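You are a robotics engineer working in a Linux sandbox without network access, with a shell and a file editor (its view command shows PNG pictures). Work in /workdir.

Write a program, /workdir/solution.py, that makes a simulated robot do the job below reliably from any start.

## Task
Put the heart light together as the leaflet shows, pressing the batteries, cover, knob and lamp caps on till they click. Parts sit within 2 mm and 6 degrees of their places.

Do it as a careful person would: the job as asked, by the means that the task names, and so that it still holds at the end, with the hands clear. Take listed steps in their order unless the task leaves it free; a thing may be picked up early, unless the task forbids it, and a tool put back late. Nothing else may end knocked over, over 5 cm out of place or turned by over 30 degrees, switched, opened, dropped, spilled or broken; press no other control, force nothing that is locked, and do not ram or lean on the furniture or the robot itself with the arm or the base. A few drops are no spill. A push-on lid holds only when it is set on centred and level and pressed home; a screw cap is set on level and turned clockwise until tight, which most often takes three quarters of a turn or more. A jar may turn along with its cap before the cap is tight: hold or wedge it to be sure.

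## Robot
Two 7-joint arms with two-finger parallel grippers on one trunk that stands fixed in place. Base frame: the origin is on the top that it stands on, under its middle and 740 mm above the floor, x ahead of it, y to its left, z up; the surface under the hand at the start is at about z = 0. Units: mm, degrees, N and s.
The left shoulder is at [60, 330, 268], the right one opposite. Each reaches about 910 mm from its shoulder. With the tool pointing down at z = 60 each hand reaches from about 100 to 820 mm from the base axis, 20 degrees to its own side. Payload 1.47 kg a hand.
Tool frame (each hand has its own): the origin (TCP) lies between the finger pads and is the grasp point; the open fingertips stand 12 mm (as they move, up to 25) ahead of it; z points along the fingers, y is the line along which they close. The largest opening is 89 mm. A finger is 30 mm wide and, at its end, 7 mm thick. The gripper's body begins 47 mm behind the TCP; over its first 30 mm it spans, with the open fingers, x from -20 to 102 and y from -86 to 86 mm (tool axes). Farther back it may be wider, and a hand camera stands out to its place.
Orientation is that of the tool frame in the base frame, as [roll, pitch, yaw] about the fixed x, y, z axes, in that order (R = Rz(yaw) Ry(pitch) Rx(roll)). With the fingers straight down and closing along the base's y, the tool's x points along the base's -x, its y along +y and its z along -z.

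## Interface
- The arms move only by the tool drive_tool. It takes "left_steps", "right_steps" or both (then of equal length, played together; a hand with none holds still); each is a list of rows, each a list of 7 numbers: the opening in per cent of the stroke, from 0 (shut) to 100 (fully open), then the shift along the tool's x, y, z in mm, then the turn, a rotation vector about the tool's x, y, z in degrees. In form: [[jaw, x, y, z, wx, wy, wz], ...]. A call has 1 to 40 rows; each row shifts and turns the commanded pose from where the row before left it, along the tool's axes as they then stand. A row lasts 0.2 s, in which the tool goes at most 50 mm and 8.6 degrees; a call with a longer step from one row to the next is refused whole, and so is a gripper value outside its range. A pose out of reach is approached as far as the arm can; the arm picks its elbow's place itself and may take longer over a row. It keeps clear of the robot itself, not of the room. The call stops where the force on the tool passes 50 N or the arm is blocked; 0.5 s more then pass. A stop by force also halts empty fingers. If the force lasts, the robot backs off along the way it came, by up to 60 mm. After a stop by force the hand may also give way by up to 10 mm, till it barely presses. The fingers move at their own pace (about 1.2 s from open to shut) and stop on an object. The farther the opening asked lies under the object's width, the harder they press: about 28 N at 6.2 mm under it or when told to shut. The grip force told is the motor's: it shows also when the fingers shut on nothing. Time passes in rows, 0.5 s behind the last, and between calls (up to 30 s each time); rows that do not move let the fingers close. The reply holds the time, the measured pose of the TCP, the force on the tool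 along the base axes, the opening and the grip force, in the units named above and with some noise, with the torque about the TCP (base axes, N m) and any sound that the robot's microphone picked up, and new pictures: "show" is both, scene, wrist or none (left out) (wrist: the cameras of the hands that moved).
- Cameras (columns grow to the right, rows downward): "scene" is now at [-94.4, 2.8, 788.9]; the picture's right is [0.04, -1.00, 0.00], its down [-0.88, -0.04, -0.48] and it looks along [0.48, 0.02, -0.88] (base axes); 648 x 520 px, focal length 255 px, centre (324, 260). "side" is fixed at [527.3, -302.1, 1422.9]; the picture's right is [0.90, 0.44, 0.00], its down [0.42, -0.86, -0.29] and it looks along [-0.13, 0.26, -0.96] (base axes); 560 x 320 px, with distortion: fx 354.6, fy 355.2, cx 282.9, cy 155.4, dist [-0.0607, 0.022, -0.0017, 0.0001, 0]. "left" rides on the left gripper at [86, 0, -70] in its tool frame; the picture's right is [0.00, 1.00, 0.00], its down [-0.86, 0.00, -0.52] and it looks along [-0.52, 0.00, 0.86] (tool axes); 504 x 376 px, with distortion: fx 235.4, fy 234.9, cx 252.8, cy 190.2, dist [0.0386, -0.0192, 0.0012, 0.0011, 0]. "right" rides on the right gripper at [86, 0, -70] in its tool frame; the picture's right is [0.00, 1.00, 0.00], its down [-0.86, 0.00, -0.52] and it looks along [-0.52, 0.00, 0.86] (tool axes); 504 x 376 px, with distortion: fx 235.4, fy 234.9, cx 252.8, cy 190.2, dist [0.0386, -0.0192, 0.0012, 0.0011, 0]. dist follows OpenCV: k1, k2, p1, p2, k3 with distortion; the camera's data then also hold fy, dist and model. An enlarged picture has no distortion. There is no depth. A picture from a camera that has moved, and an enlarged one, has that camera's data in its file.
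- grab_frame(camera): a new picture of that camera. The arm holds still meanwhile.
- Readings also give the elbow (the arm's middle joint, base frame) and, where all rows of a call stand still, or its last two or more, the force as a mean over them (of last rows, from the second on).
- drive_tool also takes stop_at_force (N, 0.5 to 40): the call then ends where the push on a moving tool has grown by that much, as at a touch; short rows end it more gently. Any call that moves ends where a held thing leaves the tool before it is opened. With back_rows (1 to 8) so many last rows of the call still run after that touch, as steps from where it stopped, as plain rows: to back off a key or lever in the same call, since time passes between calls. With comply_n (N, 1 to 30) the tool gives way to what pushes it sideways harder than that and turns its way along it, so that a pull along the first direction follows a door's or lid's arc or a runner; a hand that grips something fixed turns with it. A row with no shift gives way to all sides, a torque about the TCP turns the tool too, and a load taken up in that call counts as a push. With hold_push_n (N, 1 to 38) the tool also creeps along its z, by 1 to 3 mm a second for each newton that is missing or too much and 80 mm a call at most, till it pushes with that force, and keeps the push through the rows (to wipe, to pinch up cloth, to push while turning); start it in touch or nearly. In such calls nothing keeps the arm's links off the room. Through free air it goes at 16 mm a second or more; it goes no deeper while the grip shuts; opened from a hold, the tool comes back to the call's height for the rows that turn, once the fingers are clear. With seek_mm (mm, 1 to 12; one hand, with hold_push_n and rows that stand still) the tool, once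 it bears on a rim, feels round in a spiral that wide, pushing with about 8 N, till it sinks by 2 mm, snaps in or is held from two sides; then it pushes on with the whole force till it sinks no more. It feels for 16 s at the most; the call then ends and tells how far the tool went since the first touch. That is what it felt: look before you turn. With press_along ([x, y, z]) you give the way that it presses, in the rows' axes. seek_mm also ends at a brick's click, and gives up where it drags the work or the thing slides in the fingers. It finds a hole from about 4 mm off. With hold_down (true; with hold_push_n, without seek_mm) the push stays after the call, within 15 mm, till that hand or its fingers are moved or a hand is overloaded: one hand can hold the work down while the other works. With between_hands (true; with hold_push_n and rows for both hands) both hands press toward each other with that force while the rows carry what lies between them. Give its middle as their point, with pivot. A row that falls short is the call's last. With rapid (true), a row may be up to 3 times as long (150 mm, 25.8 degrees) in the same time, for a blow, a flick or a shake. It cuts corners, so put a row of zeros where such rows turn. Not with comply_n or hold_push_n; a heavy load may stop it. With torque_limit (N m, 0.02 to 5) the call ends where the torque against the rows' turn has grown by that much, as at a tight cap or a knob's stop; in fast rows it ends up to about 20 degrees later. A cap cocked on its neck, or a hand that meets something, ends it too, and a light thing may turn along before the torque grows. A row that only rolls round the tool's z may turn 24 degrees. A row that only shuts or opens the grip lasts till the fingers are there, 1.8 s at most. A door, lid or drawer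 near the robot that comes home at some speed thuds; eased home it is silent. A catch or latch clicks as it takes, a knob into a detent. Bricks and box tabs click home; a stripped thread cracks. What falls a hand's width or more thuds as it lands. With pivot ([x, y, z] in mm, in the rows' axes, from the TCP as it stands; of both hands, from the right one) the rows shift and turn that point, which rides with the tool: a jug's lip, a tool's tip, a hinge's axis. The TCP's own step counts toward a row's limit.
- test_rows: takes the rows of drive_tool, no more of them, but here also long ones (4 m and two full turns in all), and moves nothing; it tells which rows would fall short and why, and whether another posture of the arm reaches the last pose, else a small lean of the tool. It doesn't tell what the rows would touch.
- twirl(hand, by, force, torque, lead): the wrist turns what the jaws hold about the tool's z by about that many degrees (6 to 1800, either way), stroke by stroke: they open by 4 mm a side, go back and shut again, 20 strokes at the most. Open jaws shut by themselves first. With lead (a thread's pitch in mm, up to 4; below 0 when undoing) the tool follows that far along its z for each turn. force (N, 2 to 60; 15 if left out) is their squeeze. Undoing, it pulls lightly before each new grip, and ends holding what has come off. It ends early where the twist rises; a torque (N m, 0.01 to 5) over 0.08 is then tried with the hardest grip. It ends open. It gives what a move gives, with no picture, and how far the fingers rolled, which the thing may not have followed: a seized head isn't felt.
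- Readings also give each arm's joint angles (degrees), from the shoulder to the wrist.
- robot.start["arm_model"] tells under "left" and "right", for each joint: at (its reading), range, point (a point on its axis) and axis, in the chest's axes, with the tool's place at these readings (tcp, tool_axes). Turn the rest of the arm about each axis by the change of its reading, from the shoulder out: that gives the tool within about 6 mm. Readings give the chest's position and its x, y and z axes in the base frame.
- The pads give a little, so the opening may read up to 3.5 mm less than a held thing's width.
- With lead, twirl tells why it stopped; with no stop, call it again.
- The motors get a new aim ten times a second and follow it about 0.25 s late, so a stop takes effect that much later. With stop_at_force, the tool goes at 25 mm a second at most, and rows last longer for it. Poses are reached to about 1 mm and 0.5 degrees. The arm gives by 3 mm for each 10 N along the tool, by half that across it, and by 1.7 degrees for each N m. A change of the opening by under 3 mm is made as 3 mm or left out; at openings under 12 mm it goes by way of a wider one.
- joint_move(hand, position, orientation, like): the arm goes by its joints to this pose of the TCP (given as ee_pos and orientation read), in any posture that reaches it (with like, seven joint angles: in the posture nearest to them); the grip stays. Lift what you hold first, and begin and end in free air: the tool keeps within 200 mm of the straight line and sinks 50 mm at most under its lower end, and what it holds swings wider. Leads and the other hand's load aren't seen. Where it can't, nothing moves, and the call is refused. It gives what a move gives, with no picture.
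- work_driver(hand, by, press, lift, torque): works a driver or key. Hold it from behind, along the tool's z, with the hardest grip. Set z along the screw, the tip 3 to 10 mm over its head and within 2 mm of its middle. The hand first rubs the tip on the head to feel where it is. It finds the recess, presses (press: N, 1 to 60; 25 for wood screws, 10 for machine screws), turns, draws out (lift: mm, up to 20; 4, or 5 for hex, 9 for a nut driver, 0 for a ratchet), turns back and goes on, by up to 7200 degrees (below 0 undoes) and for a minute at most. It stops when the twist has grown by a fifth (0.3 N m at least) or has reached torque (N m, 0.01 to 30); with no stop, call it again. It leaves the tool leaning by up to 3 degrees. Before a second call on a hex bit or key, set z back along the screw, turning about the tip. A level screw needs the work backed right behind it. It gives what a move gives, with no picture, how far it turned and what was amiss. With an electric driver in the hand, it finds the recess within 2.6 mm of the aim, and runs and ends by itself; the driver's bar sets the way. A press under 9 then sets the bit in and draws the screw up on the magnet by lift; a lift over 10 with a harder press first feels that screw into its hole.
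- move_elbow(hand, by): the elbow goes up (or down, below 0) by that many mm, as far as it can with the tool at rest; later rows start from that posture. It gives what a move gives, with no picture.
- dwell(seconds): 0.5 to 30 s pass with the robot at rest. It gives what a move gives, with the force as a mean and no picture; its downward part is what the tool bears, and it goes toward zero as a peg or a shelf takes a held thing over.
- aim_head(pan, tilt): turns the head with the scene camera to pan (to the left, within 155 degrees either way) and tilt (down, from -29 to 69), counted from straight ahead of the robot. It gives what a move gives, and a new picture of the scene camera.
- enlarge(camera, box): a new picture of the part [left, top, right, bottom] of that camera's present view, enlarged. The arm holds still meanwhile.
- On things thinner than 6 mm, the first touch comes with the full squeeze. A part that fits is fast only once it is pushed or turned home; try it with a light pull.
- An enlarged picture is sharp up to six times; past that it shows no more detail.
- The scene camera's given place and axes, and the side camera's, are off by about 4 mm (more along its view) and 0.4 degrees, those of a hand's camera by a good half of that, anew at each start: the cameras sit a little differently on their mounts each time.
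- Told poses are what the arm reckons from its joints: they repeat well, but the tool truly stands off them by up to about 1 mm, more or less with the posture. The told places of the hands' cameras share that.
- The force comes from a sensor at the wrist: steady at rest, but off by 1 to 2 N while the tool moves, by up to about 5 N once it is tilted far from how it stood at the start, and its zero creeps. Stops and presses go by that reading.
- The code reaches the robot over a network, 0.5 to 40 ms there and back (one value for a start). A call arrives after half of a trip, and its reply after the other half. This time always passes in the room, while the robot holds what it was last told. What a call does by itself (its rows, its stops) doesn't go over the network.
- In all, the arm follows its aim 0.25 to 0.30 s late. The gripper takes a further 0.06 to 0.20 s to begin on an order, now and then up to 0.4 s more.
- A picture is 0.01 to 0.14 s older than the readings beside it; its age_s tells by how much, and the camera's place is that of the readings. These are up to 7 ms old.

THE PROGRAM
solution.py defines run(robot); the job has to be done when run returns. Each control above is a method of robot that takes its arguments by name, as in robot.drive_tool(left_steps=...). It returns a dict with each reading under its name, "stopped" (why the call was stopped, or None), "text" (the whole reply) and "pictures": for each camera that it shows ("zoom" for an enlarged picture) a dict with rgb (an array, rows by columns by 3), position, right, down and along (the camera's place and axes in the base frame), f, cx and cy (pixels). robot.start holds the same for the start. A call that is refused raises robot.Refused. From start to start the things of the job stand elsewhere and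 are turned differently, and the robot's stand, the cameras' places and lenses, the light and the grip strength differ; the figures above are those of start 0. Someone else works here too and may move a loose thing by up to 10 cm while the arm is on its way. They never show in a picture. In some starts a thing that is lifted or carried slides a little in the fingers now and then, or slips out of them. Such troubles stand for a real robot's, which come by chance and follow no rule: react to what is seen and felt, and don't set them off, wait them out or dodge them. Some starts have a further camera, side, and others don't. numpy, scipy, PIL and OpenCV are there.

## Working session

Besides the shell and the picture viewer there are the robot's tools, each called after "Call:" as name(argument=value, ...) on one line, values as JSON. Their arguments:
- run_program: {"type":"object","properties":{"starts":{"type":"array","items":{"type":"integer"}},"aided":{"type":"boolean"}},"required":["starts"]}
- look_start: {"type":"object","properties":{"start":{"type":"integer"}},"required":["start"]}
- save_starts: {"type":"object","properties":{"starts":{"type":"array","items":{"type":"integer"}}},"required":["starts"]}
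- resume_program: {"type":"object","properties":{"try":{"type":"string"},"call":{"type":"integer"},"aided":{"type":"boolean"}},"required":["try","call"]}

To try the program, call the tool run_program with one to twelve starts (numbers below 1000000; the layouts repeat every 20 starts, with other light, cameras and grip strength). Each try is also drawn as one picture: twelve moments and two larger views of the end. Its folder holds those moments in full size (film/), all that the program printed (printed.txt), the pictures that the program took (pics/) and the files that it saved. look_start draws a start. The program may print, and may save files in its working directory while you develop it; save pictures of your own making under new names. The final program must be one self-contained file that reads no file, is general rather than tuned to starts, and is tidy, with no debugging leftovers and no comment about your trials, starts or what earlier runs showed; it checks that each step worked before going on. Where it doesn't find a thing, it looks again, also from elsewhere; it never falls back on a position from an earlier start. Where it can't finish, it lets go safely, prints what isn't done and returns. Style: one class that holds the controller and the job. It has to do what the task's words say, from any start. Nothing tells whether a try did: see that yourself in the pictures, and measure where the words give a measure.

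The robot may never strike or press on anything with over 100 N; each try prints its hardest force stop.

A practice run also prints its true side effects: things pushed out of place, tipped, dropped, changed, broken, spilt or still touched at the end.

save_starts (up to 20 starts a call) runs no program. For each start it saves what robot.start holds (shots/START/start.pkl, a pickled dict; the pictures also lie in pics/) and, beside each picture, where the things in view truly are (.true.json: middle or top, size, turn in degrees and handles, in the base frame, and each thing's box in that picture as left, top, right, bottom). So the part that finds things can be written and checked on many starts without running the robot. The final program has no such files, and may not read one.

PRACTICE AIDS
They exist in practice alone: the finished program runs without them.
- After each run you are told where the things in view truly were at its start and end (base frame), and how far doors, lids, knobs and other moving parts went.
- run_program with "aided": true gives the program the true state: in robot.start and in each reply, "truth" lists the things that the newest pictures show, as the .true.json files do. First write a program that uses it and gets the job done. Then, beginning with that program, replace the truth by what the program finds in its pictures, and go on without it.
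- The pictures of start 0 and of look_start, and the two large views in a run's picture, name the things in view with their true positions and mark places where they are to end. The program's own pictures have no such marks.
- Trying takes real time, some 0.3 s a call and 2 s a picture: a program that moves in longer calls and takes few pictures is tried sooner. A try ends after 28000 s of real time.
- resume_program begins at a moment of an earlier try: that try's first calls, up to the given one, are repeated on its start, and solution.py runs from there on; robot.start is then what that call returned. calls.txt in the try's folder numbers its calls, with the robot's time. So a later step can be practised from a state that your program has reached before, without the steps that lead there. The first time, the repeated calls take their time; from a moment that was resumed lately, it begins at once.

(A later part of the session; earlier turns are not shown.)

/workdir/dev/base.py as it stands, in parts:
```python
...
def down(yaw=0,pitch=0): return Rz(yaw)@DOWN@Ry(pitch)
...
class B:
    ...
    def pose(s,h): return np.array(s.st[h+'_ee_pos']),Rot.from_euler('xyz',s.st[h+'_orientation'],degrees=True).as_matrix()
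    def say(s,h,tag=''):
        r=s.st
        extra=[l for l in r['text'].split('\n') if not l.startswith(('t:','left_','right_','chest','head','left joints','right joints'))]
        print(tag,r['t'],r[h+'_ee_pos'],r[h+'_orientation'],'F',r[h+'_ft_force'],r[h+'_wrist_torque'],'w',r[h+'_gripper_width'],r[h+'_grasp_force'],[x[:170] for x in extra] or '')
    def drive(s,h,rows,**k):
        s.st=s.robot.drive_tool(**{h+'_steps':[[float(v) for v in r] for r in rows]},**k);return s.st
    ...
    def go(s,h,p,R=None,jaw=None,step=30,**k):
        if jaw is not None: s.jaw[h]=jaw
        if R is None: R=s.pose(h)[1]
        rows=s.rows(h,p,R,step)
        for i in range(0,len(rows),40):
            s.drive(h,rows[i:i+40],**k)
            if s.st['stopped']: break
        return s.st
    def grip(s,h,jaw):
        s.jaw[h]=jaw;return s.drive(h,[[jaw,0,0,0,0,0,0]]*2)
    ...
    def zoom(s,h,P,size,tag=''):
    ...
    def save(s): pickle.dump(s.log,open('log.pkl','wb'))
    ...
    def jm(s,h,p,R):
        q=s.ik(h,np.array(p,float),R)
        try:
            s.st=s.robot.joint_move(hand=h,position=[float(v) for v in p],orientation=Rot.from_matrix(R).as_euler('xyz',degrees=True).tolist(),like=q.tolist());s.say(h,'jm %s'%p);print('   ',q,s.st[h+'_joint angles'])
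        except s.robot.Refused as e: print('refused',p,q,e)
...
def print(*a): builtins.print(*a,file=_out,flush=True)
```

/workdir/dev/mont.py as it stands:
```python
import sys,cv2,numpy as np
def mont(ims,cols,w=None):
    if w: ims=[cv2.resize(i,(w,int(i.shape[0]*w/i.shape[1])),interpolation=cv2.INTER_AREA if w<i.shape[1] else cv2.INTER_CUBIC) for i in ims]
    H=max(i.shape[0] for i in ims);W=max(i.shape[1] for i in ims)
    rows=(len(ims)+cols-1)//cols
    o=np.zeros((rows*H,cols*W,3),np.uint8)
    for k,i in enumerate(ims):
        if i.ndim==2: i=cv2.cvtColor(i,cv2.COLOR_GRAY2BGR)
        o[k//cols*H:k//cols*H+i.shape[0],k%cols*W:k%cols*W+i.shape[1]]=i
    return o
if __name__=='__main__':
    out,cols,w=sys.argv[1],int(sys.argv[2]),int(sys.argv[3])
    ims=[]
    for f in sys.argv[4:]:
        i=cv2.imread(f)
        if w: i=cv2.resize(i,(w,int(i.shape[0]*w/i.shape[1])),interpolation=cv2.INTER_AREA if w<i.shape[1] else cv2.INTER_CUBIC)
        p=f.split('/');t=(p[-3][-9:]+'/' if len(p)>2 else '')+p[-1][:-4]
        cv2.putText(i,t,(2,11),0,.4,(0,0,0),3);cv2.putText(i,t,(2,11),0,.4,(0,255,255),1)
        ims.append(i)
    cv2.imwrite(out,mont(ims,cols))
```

```bash
cd /workdir && ls runs/00[3567]_start0 runs/00[356]_start0/pics shots/0 shots/0/pics && cat shots/0/pics/*scene*.true.json | head -c 3000
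```

```text
runs/003_start0:
calls.txt
film
film.png
log.pkl
pics
printed.txt
solution.py

runs/003_start0/pics:
000_left.json
000_left.png
000_right.json
000_right.png
000_scene.json
000_scene.png
000_side.json
000_side.png
002_right.json
002_right.png
003_zoom.json
003_zoom.png
004_zoom.json
004_zoom.png
005_zoom.json
005_zoom.png
008_right.json
008_right.png
009_zoom.json
009_zoom.png
011_right.json
011_right.png
012_zoom.json
012_zoom.png
015_zoom.json
015_zoom.png
017_zoom.json
017_zoom.png
019_zoom.json
019_zoom.png
023_left.json
023_left.png
024_zoom.json
024_zoom.png
026_zoom.json
026_zoom.png
029_zoom.json
029_zoom.png

runs/005_start0:
calls.txt
film
film.png
log.pkl
pics
printed.txt
solution.py

runs/005_start0/pics:
000_left.json
000_left.png
000_right.json
000_right.png
000_scene.json
000_scene.png
000_side.json
000_side.png
003_zoom.json
003_zoom.png
007_left.json
007_left.png
008_zoom.json
008_zoom.png
009_zoom.json
009_zoom.png
010_zoom.json
010_zoom.png
011_zoom.json
011_zoom.png
014_left.json
014_left.png
015_zoom.json
015_zoom.png
016_zoom.json
016_zoom.png
017_zoom.json
017_zoom.png
018_zoom.json
018_zoom.png
020_left.json
020_left.png
021_zoom.json
021_zoom.png
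022_zoom.json
022_zoom.png
023_zoom.json
023_zoom.png
026_left.json
026_left.png
027_zoom.json
027_zoom.png
028_zoom.json
028_zoom.png
029_zoom.json
029_zoom.png
031_left.json
031_left.png
032_zoom.json
032_zoom.png
033_zoom.json
033_zoom.png
034_zoom.json
034_zoom.png
038_right.json
038_right.png
039_zoom.json
039_zoom.png
040_zoom.json
040_zoom.png
041_zoom.json
041_zoom.png
042_zoom.json
042_zoom.png
044_right.json
044_right.png
045_zoom.json
045_zoom.png
046_zoom.json
046_zoom.png
047_zoom.json
047_zoom.png
048_zoom.json
048_zoom.png
051_right.json
051_right.png
052_zoom.json
052_zoom.png
053_zoom.json
053_zoom.png
054_zoom.json
054_zoom.png
056_right.json
056_right.png
057_zoom.json
057_zoom.png
058_zoom.json
058_zoom.png
059_zoom.json
059_zoom.png
062_right.json
062_right.png
063_zoom.json
063_zoom.png
064_zoom.json
064_zoom.png
065_zoom.json
065_zoom.png

runs/006_start0:
calls.txt
film
film.png
log.pkl
out.txt
pics
printed.txt
solution.py

runs/006_start0/pics:
000_left.json
000_left.png
000_right.json
000_right.png
000_scene.json
000_scene.png
000_side.json
000_side.png
002_zoom.json
002_zoom.png
004_zoom.json
004_zoom.png
007_zoom.json
007_zoom.png
029_zoom.json
029_zoom.png
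033_zoom.json
033_zoom.png
036_zoom.json
036_zoom.png
044_zoom.json
044_zoom.png
047_zoom.json
047_zoom.png
049_zoom.json
049_zoom.png
055_zoom.json
055_zoom.png
059_zoom.json
059_zoom.png
062_zoom.json
062_zoom.png
071_zoom.json
071_zoom.png
073_zoom.json
073_zoom.png
075_zoom.json
075_zoom.png
081_zoom.json
081_zoom.png
085_zoom.json
085_zoom.png
088_zoom.json
088_zoom.png
095_zoom.json
095_zoom.png
096_zoom.json
096_zoom.png

runs/007_start0:
calls.txt
film
film.png
out.txt
pics
printed.txt
solution.py

shots/0:
pics
start.pkl

shots/0/pics:
000_left.json
000_left.png
000_left.true.json
000_right.json
000_right.png
000_right.true.json
000_scene.json
000_scene.png
000_scene.true.json
000_side.json
000_side.png
000_side.true.json
{"time_s": 0.0, "things": [{"name": "lamp board", "centre": [400.0, 32.0, 21.0], "size": [230.0, 210.0, 42.0], "yaw": -90.0, "tilt": 0, "foot_top_z": [0.0, 42.0], "box": [285, 217, 353, 270]}, {"name": "red card heart", "centre": [419.0, 285.0, 17.0], "size": [202.0, 188.0, 5.0], "yaw": -90.0, "tilt": 0, "foot_top_z": [14.0, 19.0], "box": [225, 214, 280, 258]}, {"name": "silver card heart", "centre": [418.0, -225.0, 17.0], "size": [192.0, 178.0, 5.0], "yaw": -90.0, "tilt": 0, "foot_top_z": [14.0, 19.0], "box": [364, 219, 416, 261]}, {"name": "orange battery", "centre": [436.0, 413.0, 11.0], "size": [44.0, 10.0, 11.0], "yaw": -24.0, "tilt": 0, "foot_top_z": [6.0, 17.0], "box": [213, 226, 223, 237]}, {"name": "orange battery", "centre": [452.0, 465.0, 11.0], "size": [44.0, 10.0, 11.0], "yaw": -173.0, "tilt": 0, "foot_top_z": [6.0, 17.0], "box": [203, 222, 207, 233]}, {"name": "pink battery cover", "centre": [345.0, -377.0, 21.0], "size": [59.0, 53.0, 30.0], "yaw": -90.0, "tilt": 0, "foot_top_z": [6.0, 36.0], "box": [426, 250, 448, 266]}, {"name":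 "black knob", "centre": [480.0, -365.0, 14.0], "size": [22.0, 22.0, 16.0], "yaw": 37.0, "tilt": 0, "foot_top_z": [6.0, 22.0], "box": [423, 223, 430, 230]}, {"name": "red lamp cap", "centre": [156.0, 281.0, 10.0], "size": [21.0, 21.0, 20.0], "yaw": 149.0, "tilt": 0, "foot_top_z": [0.0, 20.0], "box": [236, 302, 243, 309]}, {"name": "red lamp cap", "centre": [271.0, -399.0, 16.0], "size": [21.0, 21.0, 20.0], "yaw": 4.0, "tilt": 0, "foot_top_z": [6.0, 26.0], "box": [443, 274, 451, 281]}, {"name": "white lamp cap", "centre": [305.0, -141.0, 16.0], "size": [21.0, 21.0, 20.0], "yaw": -95.0, "tilt": 0, "foot_top_z": [6.0, 26.0], "box": [366, 263, 372, 270]}, {"name": "white lamp cap", "centre": [233.0, -328.0, 16.0], "size": [21.0, 21.0, 20.0], "yaw": 159.0, "tilt": 0, "foot_top_z": [6.0, 26.0], "box": [423, 284, 431, 291]}, {"name": "white lamp cap", "centre": [176.0, 337.0, 10.0], "size": [21.0, 21.0, 20.0], "yaw": 173.0, "tilt": 0, "foot_top_z": [0.0, 20.0]}, {"name": "yellow lamp cap", "centre": [283.0, -208.0, 16.0], "size": [21.0, 21.0, 20.0], "yaw": 138.0, "tilt": 0, "foot_top_z": [6.0, 26.0], "box": [386, 269, 393, 276]}, {"name": "yellow lamp cap", "centre": [284.0, 344.0, 16.0], "size": [21.0, 21.0, 20.0], "yaw": 1.0, "tilt": 0, "foot_top_z": [6.0, 26.0], "box": [224, 265, 231, 272]}, {"name": "yellow lamp cap", "centre": [299.0, -304.0, 16.0], "size": [21.0, 21.0, 20.0], "yaw": -113.0, "tilt": 0, "foot_top_z": [6.0, 26.0], "box": [413, 266, 421, 273]}, {"name": "silver heart board", "centre": [380.0, -265.0, 7.0], "size": [300.0, 300.0, 14.0], "yaw": -90.0, "tilt": 0, "foot_top_z": [0.0, 14.0], "box": [359, 216, 453, 290]}]}
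```

View /workdir/start0/pics/000_scene.png

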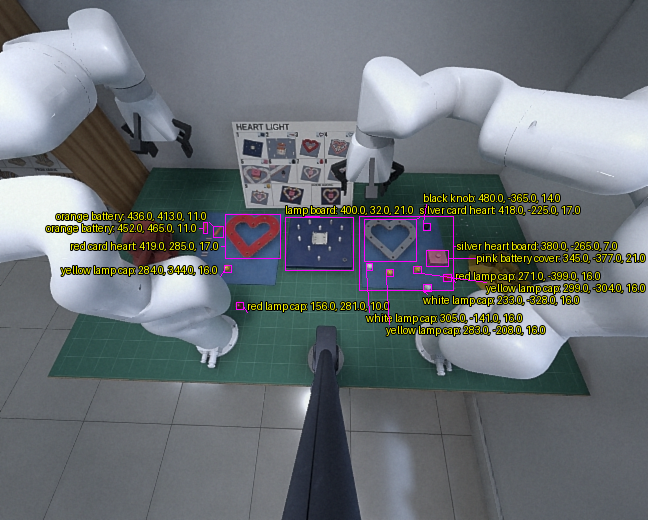

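```bash
cd /workdir && ls runs/002_start0/pics | grep png; rm -f v/*.png; python3 dev/mont.py v/a.png 4 400 runs/006_start0/pics/0{02,04,07,29,33,36,44,47,49,55,59,62,71,73,75,81,85,88,95,96}_zoom.png; cat runs/006_start0/out.txt | cut -c1-260 | head -70; cat dev/e4.py
```

```text
000_left.png
000_right.png
000_scene.png
000_side.png
001_right.png
001_scene.png
002_zoom.png
003_zoom.png
004_zoom.png
005_zoom.png
006_zoom.png
007_zoom.png
008_zoom.png
009_zoom.png
jm [299, -304, 120] 2.1 [298.7, -304.2, 119.7] [-179.8, -0.3, 80.0] F [-0.2, 0.1, 0.0] [-0.01, -0.02, 0.0] w 88.8 0.0 
    [  6.23 -40.1    0.   169.78   0.    50.32 -73.78] [6.9, -40.0, -1.1, 169.8, -0.5, 50.3, -73.6]
  off [ 85.68   0.45 -69.15] [-31.18  -0.02  89.96] fk [ 0.    0.02 -0.25]
 4.9 [298.7, -304.5, 55.0] [179.9, 0.1, 0.1] F [-0.3, 0.0, 0.1] [-0.01, -0.04, 0.0] w 88.8 0.0 
  off [ 86.18   0.07 -69.25] [-31.15  -0.02  89.96] fk [0.36 0.09 0.  ]
 7.7 [299.7, -303.8, 55.1] [-179.9, -0.2, -80.0] F [-0.2, -0.1, 0.0] [0.01, -0.03, 0.0] w 88.8 0.2 
  off [ 86.03  -0.63 -69.3 ] [-31.17   0.08  89.98] fk [-0.06 -0.36 -0.06]
fix 8.4 [298.8, -303.7, 55.1] [-179.9, -0.2, -79.9] F [-0.1, 0.0, 0.1] [0.0, -0.02, 0.0] w 88.8 0.0 
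fix 9.2 [298.8, -303.8, 55.1] [-179.9, 0.3, -80.4] F [0.0, -0.1, 0.1] [0.02, 0.01, 0.0] w 88.8 0.1 
fix 9.9 [298.8, -303.7, 55.0] [-179.9, -0.2, -79.9] F [-0.1, -0.2, 0.1] [0.03, -0.02, 0.0] w 88.8 0.1 
zero 10.7 [298.8, -303.7, 55.0] [-179.9, -0.2, -79.9] F [-0.1, -0.2, 0.0] [0.03, -0.01, 0.0] w 88.8 0.0 
zero 11.4 [298.8, -303.7, 55.0] [-179.9, -0.2, -79.9] F [-0.1, -0.1, 0.1] [0.01, -0.01, 0.0] w 88.8 0.0 
x0.2 12.2 [298.9, -304.9, 55.1] [-179.9, -0.2, -79.9] F [0.0, 0.0, 0.0] [-0.01, 0.01, 0.0] w 88.8 0.0 
x0.2 12.9 [298.9, -304.8, 55.1] [-179.9, -0.2, -79.9] F [0.0, 0.0, 0.0] [0.0, 0.01, 0.0] w 88.8 0.1 
x0.2 13.7 [298.9, -304.8, 55.1] [-179.9, -0.2, -79.9] F [0.0, 0.0, 0.0] [0.0, 0.01, 0.0] w 88.8 0.1 
x0.2 14.4 [298.9, -304.8, 55.1] [-179.9, -0.2, -79.9] F [-0.1, -0.1, 0.0] [0.01, -0.01, 0.0] w 88.8 0.0 
x-0.2 15.2 [298.9, -304.8, 55.1] [-179.9, -0.2, -79.9] F [-0.1, -0.1, 0.0] [0.01, -0.01, -0.01] w 88.8 0.1 
x-0.2 15.9 [298.9, -304.8, 55.1] [-179.9, -0.2, -79.9] F [0.1, -0.1, 0.0] [0.01, 0.02, 0.0] w 88.8 0.0 
x-0.2 16.7 [298.9, -304.8, 55.1] [-179.9, -0.2, -79.9] F [-0.2, -0.2, 0.1] [0.02, -0.02, -0.01] w 88.8 0.1 
x-0.2 17.4 [298.9, -304.8, 55.1] [-179.9, -0.2, -79.9] F [-0.1, -0.1, 0.0] [0.02, -0.01, 0.0] w 88.8 0.0 
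x-0.2 18.2 [298.7, -303.7, 54.7] [-179.9, -0.2, -79.9] F [-0.1, 0.0, 0.0] [0.0, -0.01, 0.0] w 88.8 0.1 
down 21.0 [299.4, -303.8, 34.0] [-179.9, 0.4, -79.9] F [-0.2, -0.1, 0.0] [0.02, -0.02, 0.0] w 44.8 0.0 
grip 22.8 [299.6, -303.6, 34.1] [-179.9, 0.0, -79.9] F [-0.3, 0.0, 0.1] [0.01, -0.03, 0.0] w 0.0 21.5 
jm [420, -100, 300] 27.3 [419.8, -99.8, 300.0] [-179.9, 0.0, 90.4] F [-0.2, 0.0, -0.1] [0.0, -0.03, 0.0] w 0.0 21.3 
    [ 32.59 -10.04   0.   115.86   0.    74.19 -57.43] [30.7, -9.9, 1.7, 115.7, 0.4, 74.4, -58.0]
jm [420, 30, 305] 29.9 [420.4, 29.9, 304.9] [179.6, 58.9, 89.6] F [-0.4, 0.3, 0.9] [0.04, -0.09, 0.04] w 88.8 0.0 
    [ 19.76 -15.43  -0.31 136.43  69.91  59.29  70.01] [17.2, -15.5, 2.1, 136.4, 70.3, 59.7, 69.7]
jm [299, -304, 120] 38.6 [298.9, -304.1, 119.7] [-179.8, 0.1, -80.0] F [-0.3, 0.1, 0.0] [-0.01, -0.04, 0.0] w 0.0 21.3 
    [  6.24 -40.09   0.   169.77   0.    50.32  86.23] [5.0, -40.4, 1.3, 170.1, 1.2, 50.1, 85.2]
down 56.1 [479.9, -365.2, 33.3] [-179.9, 0.3, 80.0] F [-0.3, -0.2, 0.1] [0.03, -0.05, 0.0] w 44.8 0.1 
grip 57.6 [480.1, -364.9, 34.3] [-180.0, 0.3, 80.0] F [-0.2, -0.1, 0.0] [0.02, -0.02, 0.0] w 22.1 28.3 
jm [420, -100, 300] 60.9 [420.0, -99.7, 300.2] [179.9, 0.0, 90.0] F [-0.1, -0.2, 0.0] [0.02, -0.01, 0.0] w 22.1 28.3 
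    [ 32.59 -10.04   0.   115.86   0.    74.19 -57.43] [31.0, -10.1, 1.5, 115.9, 0.2, 74.1, -57.6]
jm [420, 30, 305] 61.8 [419.6, 30.2, 304.9] [179.8, 58.8, 89.7] F [-0.6, 0.4, 0.9] [0.05, -0.1, 0.07] w 88.8 0.0 
    [ 19.76 -15.43  -0.31 136.43  69.91  59.29  70.01] [17.0, -15.5, 2.3, 136.4, 70.2, 59.9, 69.8]
jm [480, -365, 120] 68.0 [479.7, -365.7, 120.4] [179.9, 0.0, 80.1] F [-0.3, 0.2, -0.2] [-0.02, -0.04, 0.0] w 22.1 28.0 
    [ -4.74   0.07   0.   136.23   0.01  43.71 -84.76] [2.0, -0.1, -6.9, 136.4, 0.0, 43.6, -85.0]
down 86.8 [345.5, -376.9, 34.1] [179.9, 0.1, 89.9] F [-0.2, -0.2, 0.2] [0.03, -0.03, 0.0] w 75.9 0.0 
grip 88.4 [345.5, -376.8, 34.0] [179.9, -0.3, 90.0] F [-0.6, -0.4, 0.4] [0.04, -0.05, 0.01] w 52.9 26.6 
jm [420, -100, 300] 91.5 [419.5, -99.3, 300.3] [179.9, 0.1, 90.1] F [-0.1, -0.3, 0.1] [0.06, -0.02, 0.0] w 52.9 27.3 
    [ 32.59 -10.04   0.   115.86   0.    74.19 -57.43] [30.8, -10.1, 1.8, 115.9, 0.2, 74.2, -57.6]
jm [420, 30, 305] 92.4 [420.2, 30.1, 305.0] [179.8, 58.8, 89.7] F [-0.4, 0.4, 0.8] [0.03, -0.1, 0.04] w 88.8 0.1 
    [ 19.76 -15.43  -0.31 136.43  69.91  59.29  70.01] [16.8, -15.4, 2.4, 136.3, 70.2, 59.9, 69.9]
jm [345, -377, 120] 98.5 [344.9, -377.2, 120.3] [179.8, 0.0, 90.1] F [-0.2, 0.0, -0.1] [0.02, -0.04, 0.0] w 52.9 27.1 
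    [ -9.34 -26.67   0.   161.5    0.    45.18 -99.35] [-8.5, -26.9, -1.0, 161.7, -0.6, 45.0, -99.0]
{'position': array([ 344.8, -291.1,  189.5]), 'right': array([ 1.,  0., -0.]), 'down': array([ 0.  , -0.86,  0.52]), 'along': array([-0.  , -0.52, -0.86]), 'f': 236.5, 'cx': 253.9, 'cy': 191.2, 'age_s': 0.05} 1.00 times; it has an f, cx and cy of its own
{'position': array([ 344.9, -291.1,  189.5]), 'right': array([ 1.,  0., -0.]), 'down': array([ 0.  , -0.86,  0.52]), 'along': array([-0.  , -0.52, -0.86]), 'f': 236.5, 'cx': 256.0, 'cy': 191.2, 'age_s': 0.037} (376, 504, 3)
def run(robot):
    b=B(robot);h='right'
    b.jm(h,[299,-304,120],down(-100))
    def camoff():
        c=b.zoom(h,[299,-304,16],40,'cap');p,R=b.pose(h);print('  off',R.T@(c['position']-p),Rot.from_matrix(R.T@np.c_[c['right'],c['down'],c['along']]).as_euler('xyz',degrees=True),'fk',b.fk(h,b.st[h+'_joint angles'])[0]-p)
    camoff()
    for yaw in(-180,100):
        b.go(h,[299,-304,55],down(yaw));b.say(h);camoff()
    for i in range(3): b.go(h,[299,-304,55],down(100));b.say(h,'fix')
    for i in range(2): b.drive(h,[[100,0,0,0,0,0,0]]);b.say(h,'zero')
    for d in (.2,.2,.2,.2,-.2,-.2,-.2,-.2,-.2): b.drive(h,[[100,d,0,0,0,0,0]]);b.say(h,'x%g'%d)
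    def show(tag,size):
        p=b.pose(h)[0]
        b.go(h,[p[0],p[1],150]);b.zoom(h,b.pose(h)[0]-[0,0,22],size+25,tag+'hand')
        b.jm(h,[420,-100,300],down(-90))
        b.jm('left',[420,30,305],down(-90,-59));b.zoom('left',[420,-100,285],size+15,tag+'side')
        b.go('left',[420,100,305])
        b.go(h,[420,-60,260],down(-90,75));p,R=b.pose(h);b.zoom('left',p+R[:,2]*22,size,tag+'under')
    def grab(x,y,z,yaw,w,tag,size):
        b.go(h,[x,y,z+25],down(yaw),jaw=w);b.go(h,[x,y,z],down(yaw),stop_at_force=5);b.say(h,'down')
        b.grip(h,0);b.say(h,'grip');show(tag,size)
        b.jm(h,[x,y,120],down(yaw));b.go(h,[x,y,z],down(yaw),stop_at_force=5);b.grip(h,100);b.go(h,[x,y,120])
    grab(299,-304,34,100,50,'cap',45)
    for yaw in(100,180,-100):
        b.go(h,[480,-365,55],down(yaw));b.zoom(h,[480,-365,14],40,'knob')
    grab(480,-365,34,-100,50,'knob',45)
    for yaw in(110,160,-130):
        b.go(h,[345,-377,65],down(yaw));b.zoom(h,[345,-377,20],90,'cover')
    grab(345,-377,34,-90,85,'cover',85)
    r=robot.enlarge(camera=h,box=[0,0,504,376]);print({k:v for k,v in r['pictures']['zoom'].items() if k!='rgb'},r['text'])
    r=robot.enlarge(camera=h,box=[0,0,100,376]);print({k:v for k,v in r['pictures']['zoom'].items() if k!='rgb'},r['pictures']['zoom']['rgb'].shape)
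    b.save()
```

View /workdir/v/a.png

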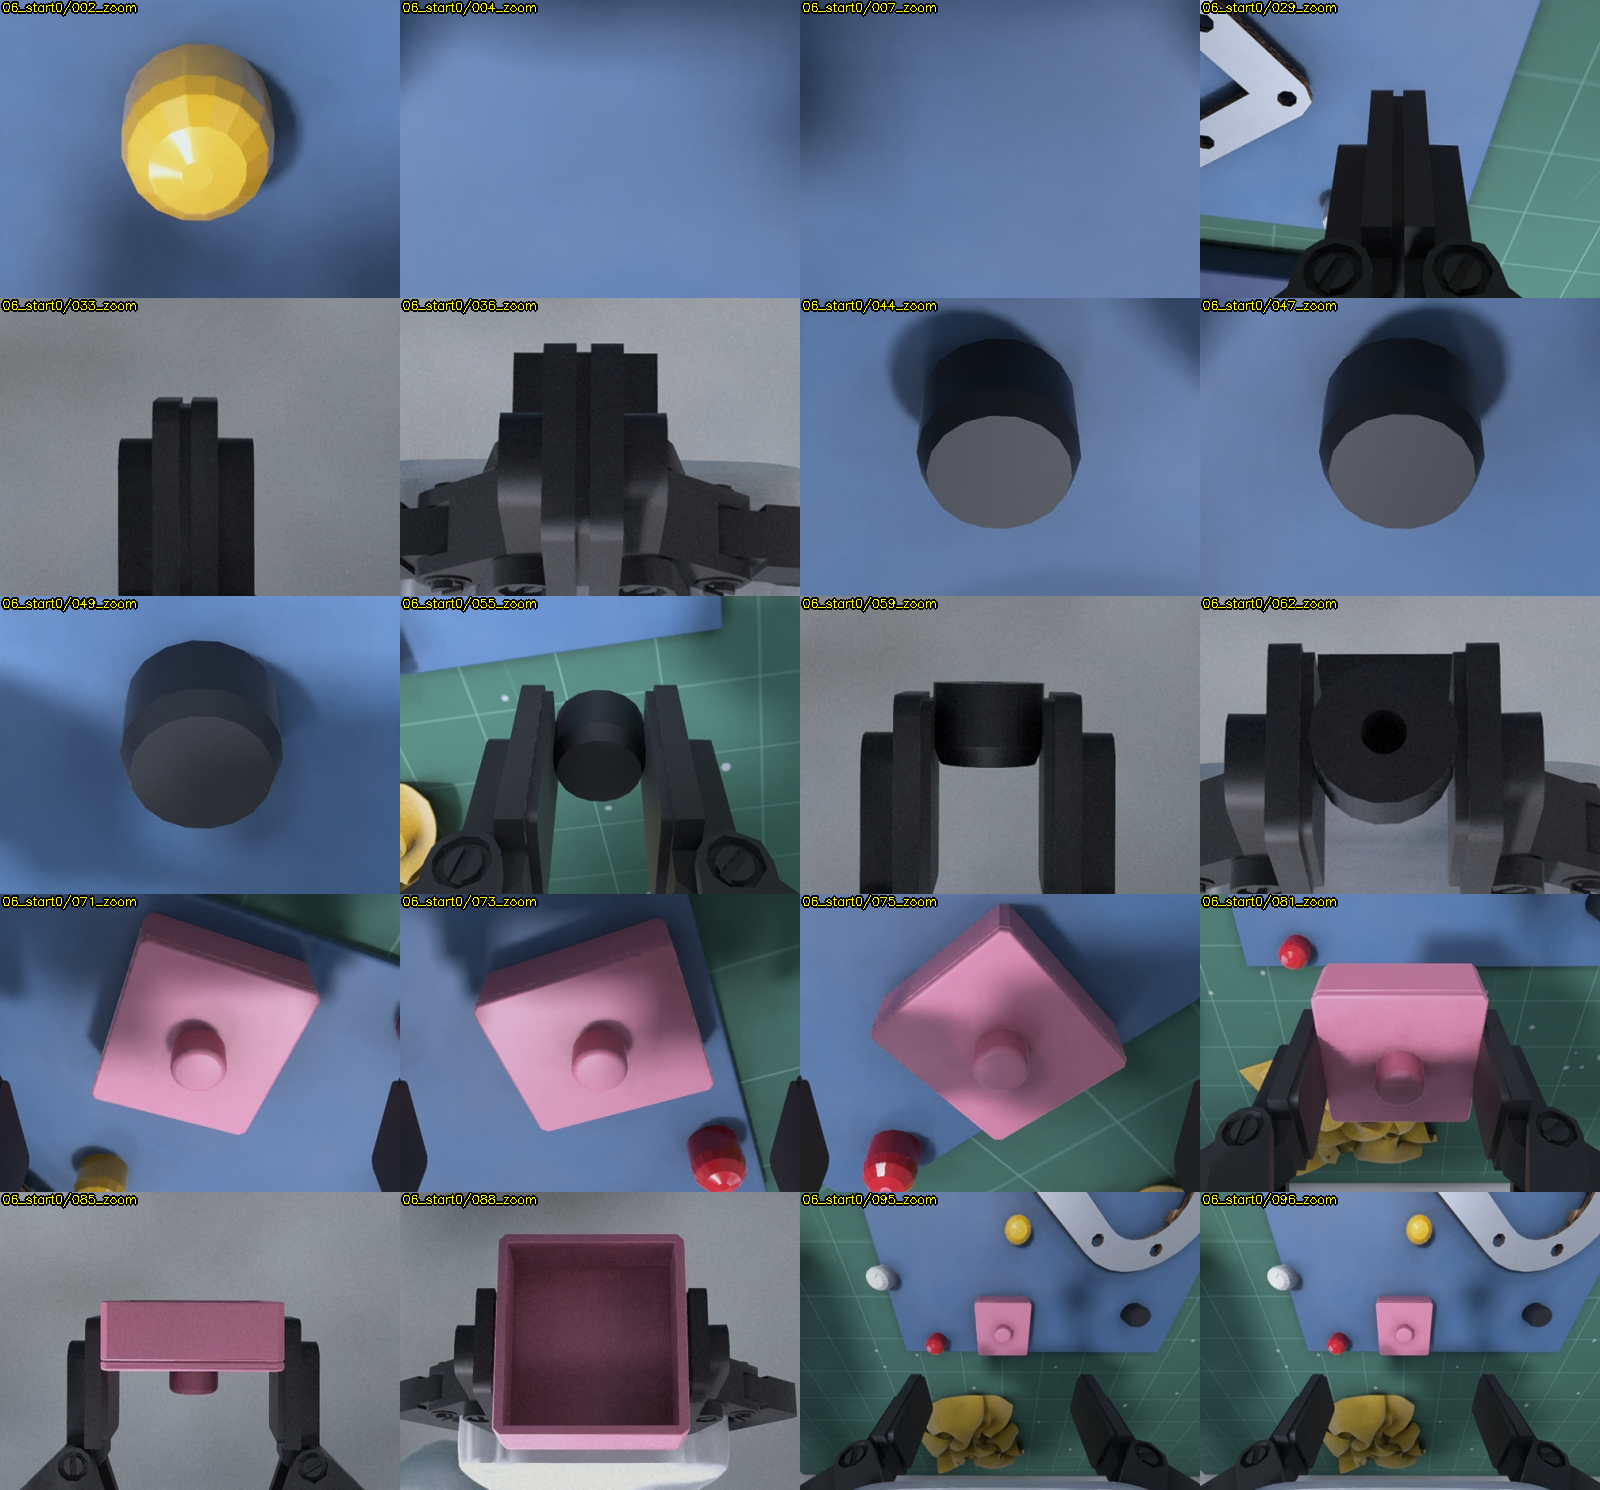

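```bash
cd /workdir && rm -f v/*.png; python3 dev/mont.py v/b.png 4 440 runs/002_start0/pics/00{2,3,4,5}_zoom.png runs/005_start0/pics/0{07_left,08_zoom,09_zoom,10_zoom,21_zoom,27_zoom,32_zoom,39_zoom}.png; cat dev/e3.py; cat dev/e5.py; cut -c1-330 runs/007_start0/out.txt | head -50
```

```text
def run(robot):
    b=B(robot);h='left'
    b.go('right',[400,-300,250],down(0))
    b.go(h,[500,150,240],down(0,-25))
    b.zoom(h,[655,150,170],110,'leaf')
    b.go(h,[420,150,240],down(0))
    def tiles(h,c,yaw,z,tag):
        b.go(h,[c[0],c[1],z],down(yaw));b.frame(h,tag+'F')
        for d in ((-45,-50),(-45,50),(45,-50),(45,50)):
            b.zoom(h,np.array([c[0],c[1],25])+Rz(yaw)@[*d,0],120,tag)
    tiles(h,[450,285],0,160,'red')
    tiles(h,[390,285],-170,160,'red')
    for yaw in (-170,-90,0):
        b.go(h,[410,32,100],down(yaw));b.frame(h,'boardF');b.zoom(h,[410,32,25],70,'holder');b.zoom(h,[322,-58,30],40,'shaft');b.zoom(h,[325,32,32],35,'lamp')
    b.go(h,[400,400,250],down(0))
    h='right'
    tiles(h,[450,-225],0,160,'silver')
    tiles(h,[390,-225],170,160,'silver')
    for yaw in (170,90,0):
        b.go(h,[410,32,100],down(yaw));b.frame(h,'boardF');b.zoom(h,[410,32,25],70,'holder');b.zoom(h,[322,-58,30],40,'shaft');b.zoom(h,[325,32,32],35,'lamp')
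    b.go(h,[300,32,100],down(0))
    for j in (0,24,50,100):
        b.go(h,[230,0,35],down(0),jaw=j);b.grip(h,j)
        b.go(h,[230,0,5],stop_at_force=3,step=1);b.say(h,'table%d'%j)
        b.st=robot.dwell(seconds=.5);b.say(h)
        b.go(h,[230,0,35])
    b.go(h,[230,0,70],jaw=0)
    b.go(h,[320,110,60],jaw=0)
    b.go(h,[320,110,30],stop_at_force=3,step=1);b.say(h,'board')
    b.go(h,[320,110,80],jaw=0)
    b.save()
def run(robot):
    b=B(robot);h='right'
    b.jm(h,[400,-20,150],down(60))
    rng=np.random.default_rng(0)
    p=np.array([400,-20,150.]);R=down(60)
    def mv(d,w=(0,0,0),n=1,**k):
        nonlocal p,R
        d=np.array(d,float);w=np.array(w,float)
        b.drive(h,[[100,*(R.T@d/n),*(R.T@w/n)]]*n,**k);p=p+d;R=Rot.from_rotvec(w,degrees=True).as_matrix()@R
        m,Q=b.pose(h);print(d,w[2],'meas',m,'err',m-p,Rot.from_matrix(Q@R.T).as_rotvec(degrees=True))
    for i in range(12): mv([.3,0,0])
    for i in range(6): mv([-.3,0,0])
    for i in range(8): mv([0,0,-3.3])
    for i in range(3): mv([0,0,10.3]);mv([0,0,-10.3])
    for i in range(3): mv([0,0,-5.3],n=5,stop_at_force=5)
    for i in range(6): mv([0,2.3,0])
    for i in range(6): mv([0,0,0],[0,0,.2])
    print(b.st['text'])
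    for hh,P,yaw,pitch in[('right',[62,232,28],-90,0),('right',[62,232,28],180,0),('right',[62,232,28],90,0),('right',[62,232,28],130,0),('right',[156,281,28],130,0),('right',[156,281,28],150,20),('right',[79,81,28],180,0),('right',[41,205,28],180,0)]:
        m,Q=b.pose(hh);R=down(yaw,pitch)
        print(hh,P,yaw,pitch,robot.test_rows(**{hh+'_steps':[[40,*(Q.T@(P-m)),*Rot.from_matrix(Q.T@R).as_rotvec(degrees=True)]]})['text'])
jm [400, -20, 150] 6.7 [400.2, -20.1, 150.2] [179.9, 0.2, -119.9] F [-0.3, -0.1, 0.2] [0.01, -0.04, 0.0] w 88.8 0.0 
    [ 42.37   3.77   0.   126.09   0.01  50.14 162.35] [36.2, 3.7, 6.1, 126.3, -0.3, 49.9, 162.4]
[0.3 0.  0. ] 0.0 meas [400.  -20.  150.1] err [-0.3  0.   0.1] [ 0.22 -0.01  0.1 ]
[0.3 0.  0. ] 0.0 meas [401.2 -20.1 150.4] err [ 0.6 -0.1  0.4] [ 0.22 -0.01  0.1 ]
[0.3 0.  0. ] 0.0 meas [401.1 -20.1 150.3] err [ 0.2 -0.1  0.3] [ 0.22 -0.01  0.1 ]
[0.3 0.  0. ] 0.0 meas [401.1 -20.1 150.3] err [-0.1 -0.1  0.3] [ 0.22 -0.01  0.1 ]
[0.3 0.  0. ] 0.0 meas [402.2 -20.  150.1] err [0.7 0.  0.1] [ 0.22 -0.01  0.1 ]
[0.3 0.  0. ] 0.0 meas [402.1 -19.9 150.1] err [0.3 0.1 0.1] [ 0.22 -0.01  0.1 ]
[0.3 0.  0. ] 0.0 meas [402.1 -19.9 150.1] err [-0.   0.1  0.1] [ 0.22 -0.01  0.1 ]
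[0.3 0.  0. ] 0.0 meas [403.1 -19.8 150.2] err [0.7 0.2 0.2] [ 0.22 -0.01  0.1 ]
[0.3 0.  0. ] 0.0 meas [403.  -19.8 150.1] err [0.3 0.2 0.1] [ 0.22 -0.01  0.1 ]
[0.3 0.  0. ] 0.0 meas [403.  -19.8 150.1] err [-0.   0.2  0.1] [ 0.22 -0.01  0.1 ]
[0.3 0.  0. ] 0.0 meas [404.1 -19.9 150.1] err [0.8 0.1 0.1] [ 0.22 -0.01  0.1 ]
[0.3 0.  0. ] 0.0 meas [404.  -19.8 150.1] err [0.4 0.2 0.1] [ 0.22 -0.01  0.1 ]
[-0.3  0.   0. ] 0.0 meas [404.  -19.8 150.1] err [0.7 0.2 0.1] [ 0.22 -0.01  0.1 ]
[-0.3  0.   0. ] 0.0 meas [404.  -19.8 150.1] err [1.  0.2 0.1] [ 0.22 -0.01  0.1 ]
[-0.3  0.   0. ] 0.0 meas [403.1 -19.7 149.8] err [ 0.4  0.3 -0.2] [ 0.22 -0.01  0.1 ]
[-0.3  0.   0. ] 0.0 meas [403.1 -19.8 149.8] err [ 0.7  0.2 -0.2] [ 0.22 -0.01  0.1 ]
[-0.3  0.   0. ] 0.0 meas [403.1 -19.8 149.8] err [ 1.   0.2 -0.2] [ 0.22 -0.01  0.1 ]
[-0.3  0.   0. ] 0.0 meas [402.  -19.8 150. ] err [0.2 0.2 0. ] [ 0.22 -0.01  0.1 ]
[ 0.   0.  -3.3] 0.0 meas [401.8 -20.  146.7] err [-0.  0.  0.] [ 0.22 -0.01  0.1 ]
[ 0.   0.  -3.3] 0.0 meas [402.2 -20.  143.4] err [0.4 0.  0. ] [ 0.22 -0.01  0.1 ]
[ 0.   0.  -3.3] 0.0 meas [402.  -19.9 139.8] err [ 0.2  0.1 -0.3] [ 0.22 -0.01  0.1 ]
[ 0.   0.  -3.3] 0.0 meas [401.9 -20.2 136.9] err [ 0.1 -0.2  0.1] [0.27 0.07 0.1 ]
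[ 0.   0.  -3.3] 0.0 meas [402.  -19.8 133.4] err [ 0.2  0.2 -0.1] [ 0.22 -0.01  0.1 ]
[ 0.   0.  -3.3] 0.0 meas [402.1 -19.6 130.4] err [0.3 0.4 0.2] [ 0.22 -0.01  0.1 ]
[ 0.   0.  -3.3] 0.0 meas [402.1 -19.8 127.1] err [0.3 0.2 0.2] [ 0.22 -0.01  0.1 ]
[ 0.   0.  -3.3] 0.0 meas [402.1 -19.8 123.6] err [0.3 0.2 0. ] [ 0.22 -0.01  0.1 ]
[ 0.   0.  10.3] 0.0 meas [402.3 -20.6 133.9] err [ 0.5 -0.6  0. ] [ 0.22 -0.01  0.1 ]
[  0.    0.  -10.3] 0.0 meas [401.8 -20.1 123.7] err [-0.  -0.1  0.1] [ 0.22 -0.01  0.1 ]
[ 0.   0.  10.3] 0.0 meas [402.  -20.1 133.7] err [ 0.2 -0.1 -0.2] [ 0.22 -0.01  0.1 ]
[  0.    0.  -10.3] 0.0 meas [402.3 -19.5 123.6] err [0.5 0.5 0. ] [ 0.22 -0.01  0.1 ]
[ 0.   0.  10.3] 0.0 meas [401.4 -20.3 133.2] err [-0.4 -0.3 -0.7] [ 0.22 -0.01  0.1 ]
[  0.    0.  -10.3] 0.0 meas [402.3 -20.1 123.6] err [ 0.5 -0.1  0. ] [ 0.22 -0.01  0.1 ]
[ 0.   0.  -5.3] 0.0 meas [402.5 -19.9 118.2] err [ 0.7  0.1 -0.1] [ 0.22 -0.01  0.1 ]
[ 0.   0.  -5.3] 0.0 meas [402.2 -19.9 112.4] err [ 0.4  0.1 -0.6] [ 0.22 -0.01  0.1 ]
[ 0.   0.  -5.3] 0.0 meas [402.6 -19.6 107.2] err [ 0.8  0.4 -0.5] [ 0.22 -0.01  0.1 ]
[0.  2.3 0. ] 0.0 meas [402.4 -17.7 107.2] err [ 0.6  0.  -0.5] [ 0.22 -0.01  0.2 ]
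[0.  2.3 0. ] 0.0 meas [402.5 -15.7 106.9] err [ 0.7 -0.3 -0.8] [ 0.22 -0.01  0.1 ]
[0.  2.3 0. ] 0.0 meas [402.3 -13.3 106.8] err [ 0.5 -0.2 -0.9] [ 0.22 -0.01  0.1 ]
[0.  2.3 0. ] 0.0 meas [402.  -10.5 106.8] err [ 0.2  0.3 -0.9] [ 0.22 -0.01  0.2 ]
[0.  2.3 0. ] 0.0 meas [401.8  -8.4 106.9] err [-0.   0.1 -0.8] [ 0.22 -0.01  0.2 ]
[0.  2.3 0. ] 0.0 meas [401.9  -5.9 106.8] err [ 0.1  0.3 -0.9] [ 0.22 -0.01  0.1 ]
[0. 0. 0.] 0.2 meas [401.9  -6.  106.7] err [ 0.1  0.2 -1. ] [ 0.22 -0.01 -0.1 ]
[0. 0. 0.] 0.2 meas [401.9  -6.  106.8] err [ 0.1  0.2 -0.9] [ 0.22 -0.01 -0.3 ]
[0. 0. 0.] 0.2 meas [401.9  -6.  106.8] err [ 0.1  0.2 -0.9] [ 0.22 -0.01  0.  ]
[0. 0. 0.] 0.2 meas [402.   -6.  106.8] err [ 0.2  0.2 -0.9] [ 0.22 -0.01 -0.2 ]
[0. 0. 0.] 0.2 meas [402.   -6.  106.7] err [ 0.2  0.2 -1. ] [ 0.22 -0.01  0.1 ]
[0. 0. 0.] 0.2 meas [402.   -6.  106.7] err [ 0.2  0.2 -1. ] [ 0.22 -0.01 -0.1 ]
t: 44.3
```

View /workdir/v/b.png

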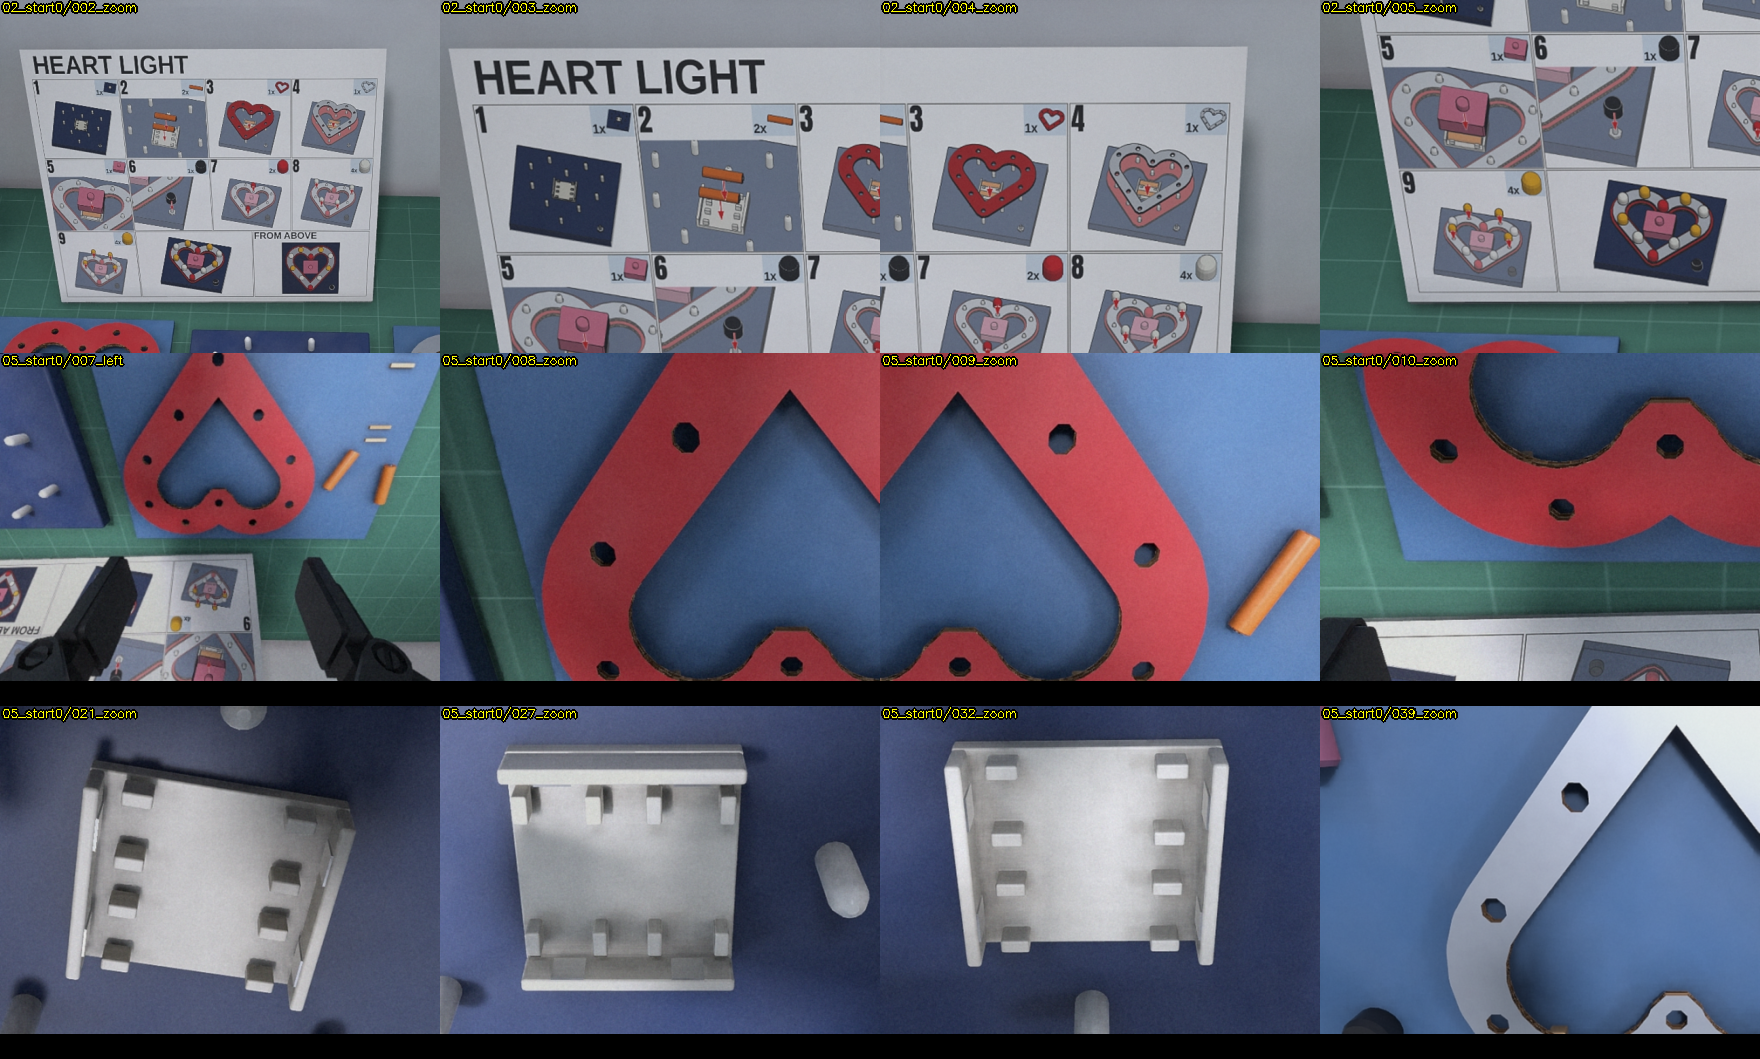

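```bash
cd /workdir && cat > dev/e6.py <<'EOF'
def run(robot):
    b=B(robot)
    def hd(a): return down(a+180)
    def seat(x,y): return np.array([400+y,32-x])
    def exact(h,p,R,**k):
        b.go(h,p,R,**k)
    def grab(h,xy,z,head,w,jaw=0):
        b.go(h,[*xy,110],hd(head),jaw=w);b.go(h,[*xy,z+20]);b.go(h,[*xy,z],hd(head),stop_at_force=5);b.say(h,'down')
        b.grip(h,jaw);b.say(h,'grip');b.go(h,[*xy,110]);b.say(h,'up')
    def put(h,xy,z,head,above,size):
        b.go(h,[*xy,110],hd(head));b.go(h,[*xy,z+above+5],hd(head));b.go(h,[*xy,z+above],hd(head));b.say(h,'hover');b.zoom(h,[*xy,z-20],size,'hover')
        b.go(h,[*xy,z-3],hd(head),stop_at_force=3,step=1);b.say(h,'touch');b.zoom(h,[*xy,z-20],size,'touch')
    def push(h,n):
        b.drive(h,[[b.jaw[h],0,0,.6,0,0,0]]*30,stop_at_force=n);b.say(h,'push%d'%n);print(b.st['stopped'],[k for k in b.st if not k.startswith(('left','right'))])
    def free(h,w,size):
        b.grip(h,w);b.say(h,'open');p=b.pose(h)[0];b.go(h,p+[0,0,25]);b.zoom(h,p-[0,0,20],size,'after')
    b.go('right',[380,-200,250],hd(180));b.jm('right',[330,-450,200],hd(-60))
    h='left';b.jm(h,[436,413,150],hd(-24))
    grab(h,(436,413),33.1,-24,30)
    put(h,seat(-.4,18.7),52.1,-90,14,70);push(h,12);free(h,18,70)
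    b.grip(h,0);b.go(h,[*seat(-.4,18.7),55],stop_at_force=3,step=1);b.say(h,'top');push(h,20);push(h,30);b.go(h,[*seat(-.4,18.7),80]);b.go(h,[*seat(-.4,18.7),55],stop_at_force=3,step=1);b.say(h,'top');b.go(h,[*seat(0,18.7),110])
    grab(h,(452,465),33.1,-173+180,30)
    put(h,seat(-.4,-7.3),52.1,-90,14,70);push(h,30);free(h,18,70)
    b.grip(h,0);b.go(h,[*seat(-.4,-7.3),55],stop_at_force=3,step=1);b.say(h,'top');b.drive(h,[[0]*7]*12,hold_push_n=30);b.say(h,'hold');b.st=robot.dwell(seconds=1);b.say(h);b.go(h,[*seat(0,-7.3),110]);b.say(h)
    grab(h,(419-10,285-60.9),37.5,-42,55,35)
    put(h,seat(60.9,-10),45.5,-42,24,200);push(h,8);free(h,50,200);b.go(h,[400,100,150]);b.go(h,[330,450,200])
    h='right'
    grab(h,(418-10,-225-60.9),37.5,-42,45,24)
    put(h,seat(60.9,-10),50.5,-42,19,200);push(h,8);free(h,40,200);b.go(h,[400,-30,150])
    grab(h,(345,-377),52,-90,35)
    put(h,seat(0,5.7),68,-90,17,100);push(h,15);push(h,30);free(h,35,100);b.go(h,[400,30,150])
    grab(h,(480,-365),34.5,-90,40)
    put(h,seat(88,-77.8),52.5,-42,14,50);push(h,15);push(h,30);free(h,40,50);b.go(h,[330,-50,150])
    grab(h,(271,-399),35,-42,40)
    put(h,seat(0,-77.7),61,-42,14,50);push(h,15);push(h,30);free(h,40,50);b.go(h,[330,30,150])
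    grab(h,(305,-141),35,-42,40)
    put(h,seat(35.8+2,-37.94),61,-42,14,50);b.drive(h,[[0]*7]*12,hold_push_n=25);b.say(h,'hold');free(h,40,50);b.go(h,[360,0,150])
    b.go(h,[330,-300,200])
    b.save()
EOF
cat dev/base.py dev/e6.py > solution.py
```

```text
(no output)
```

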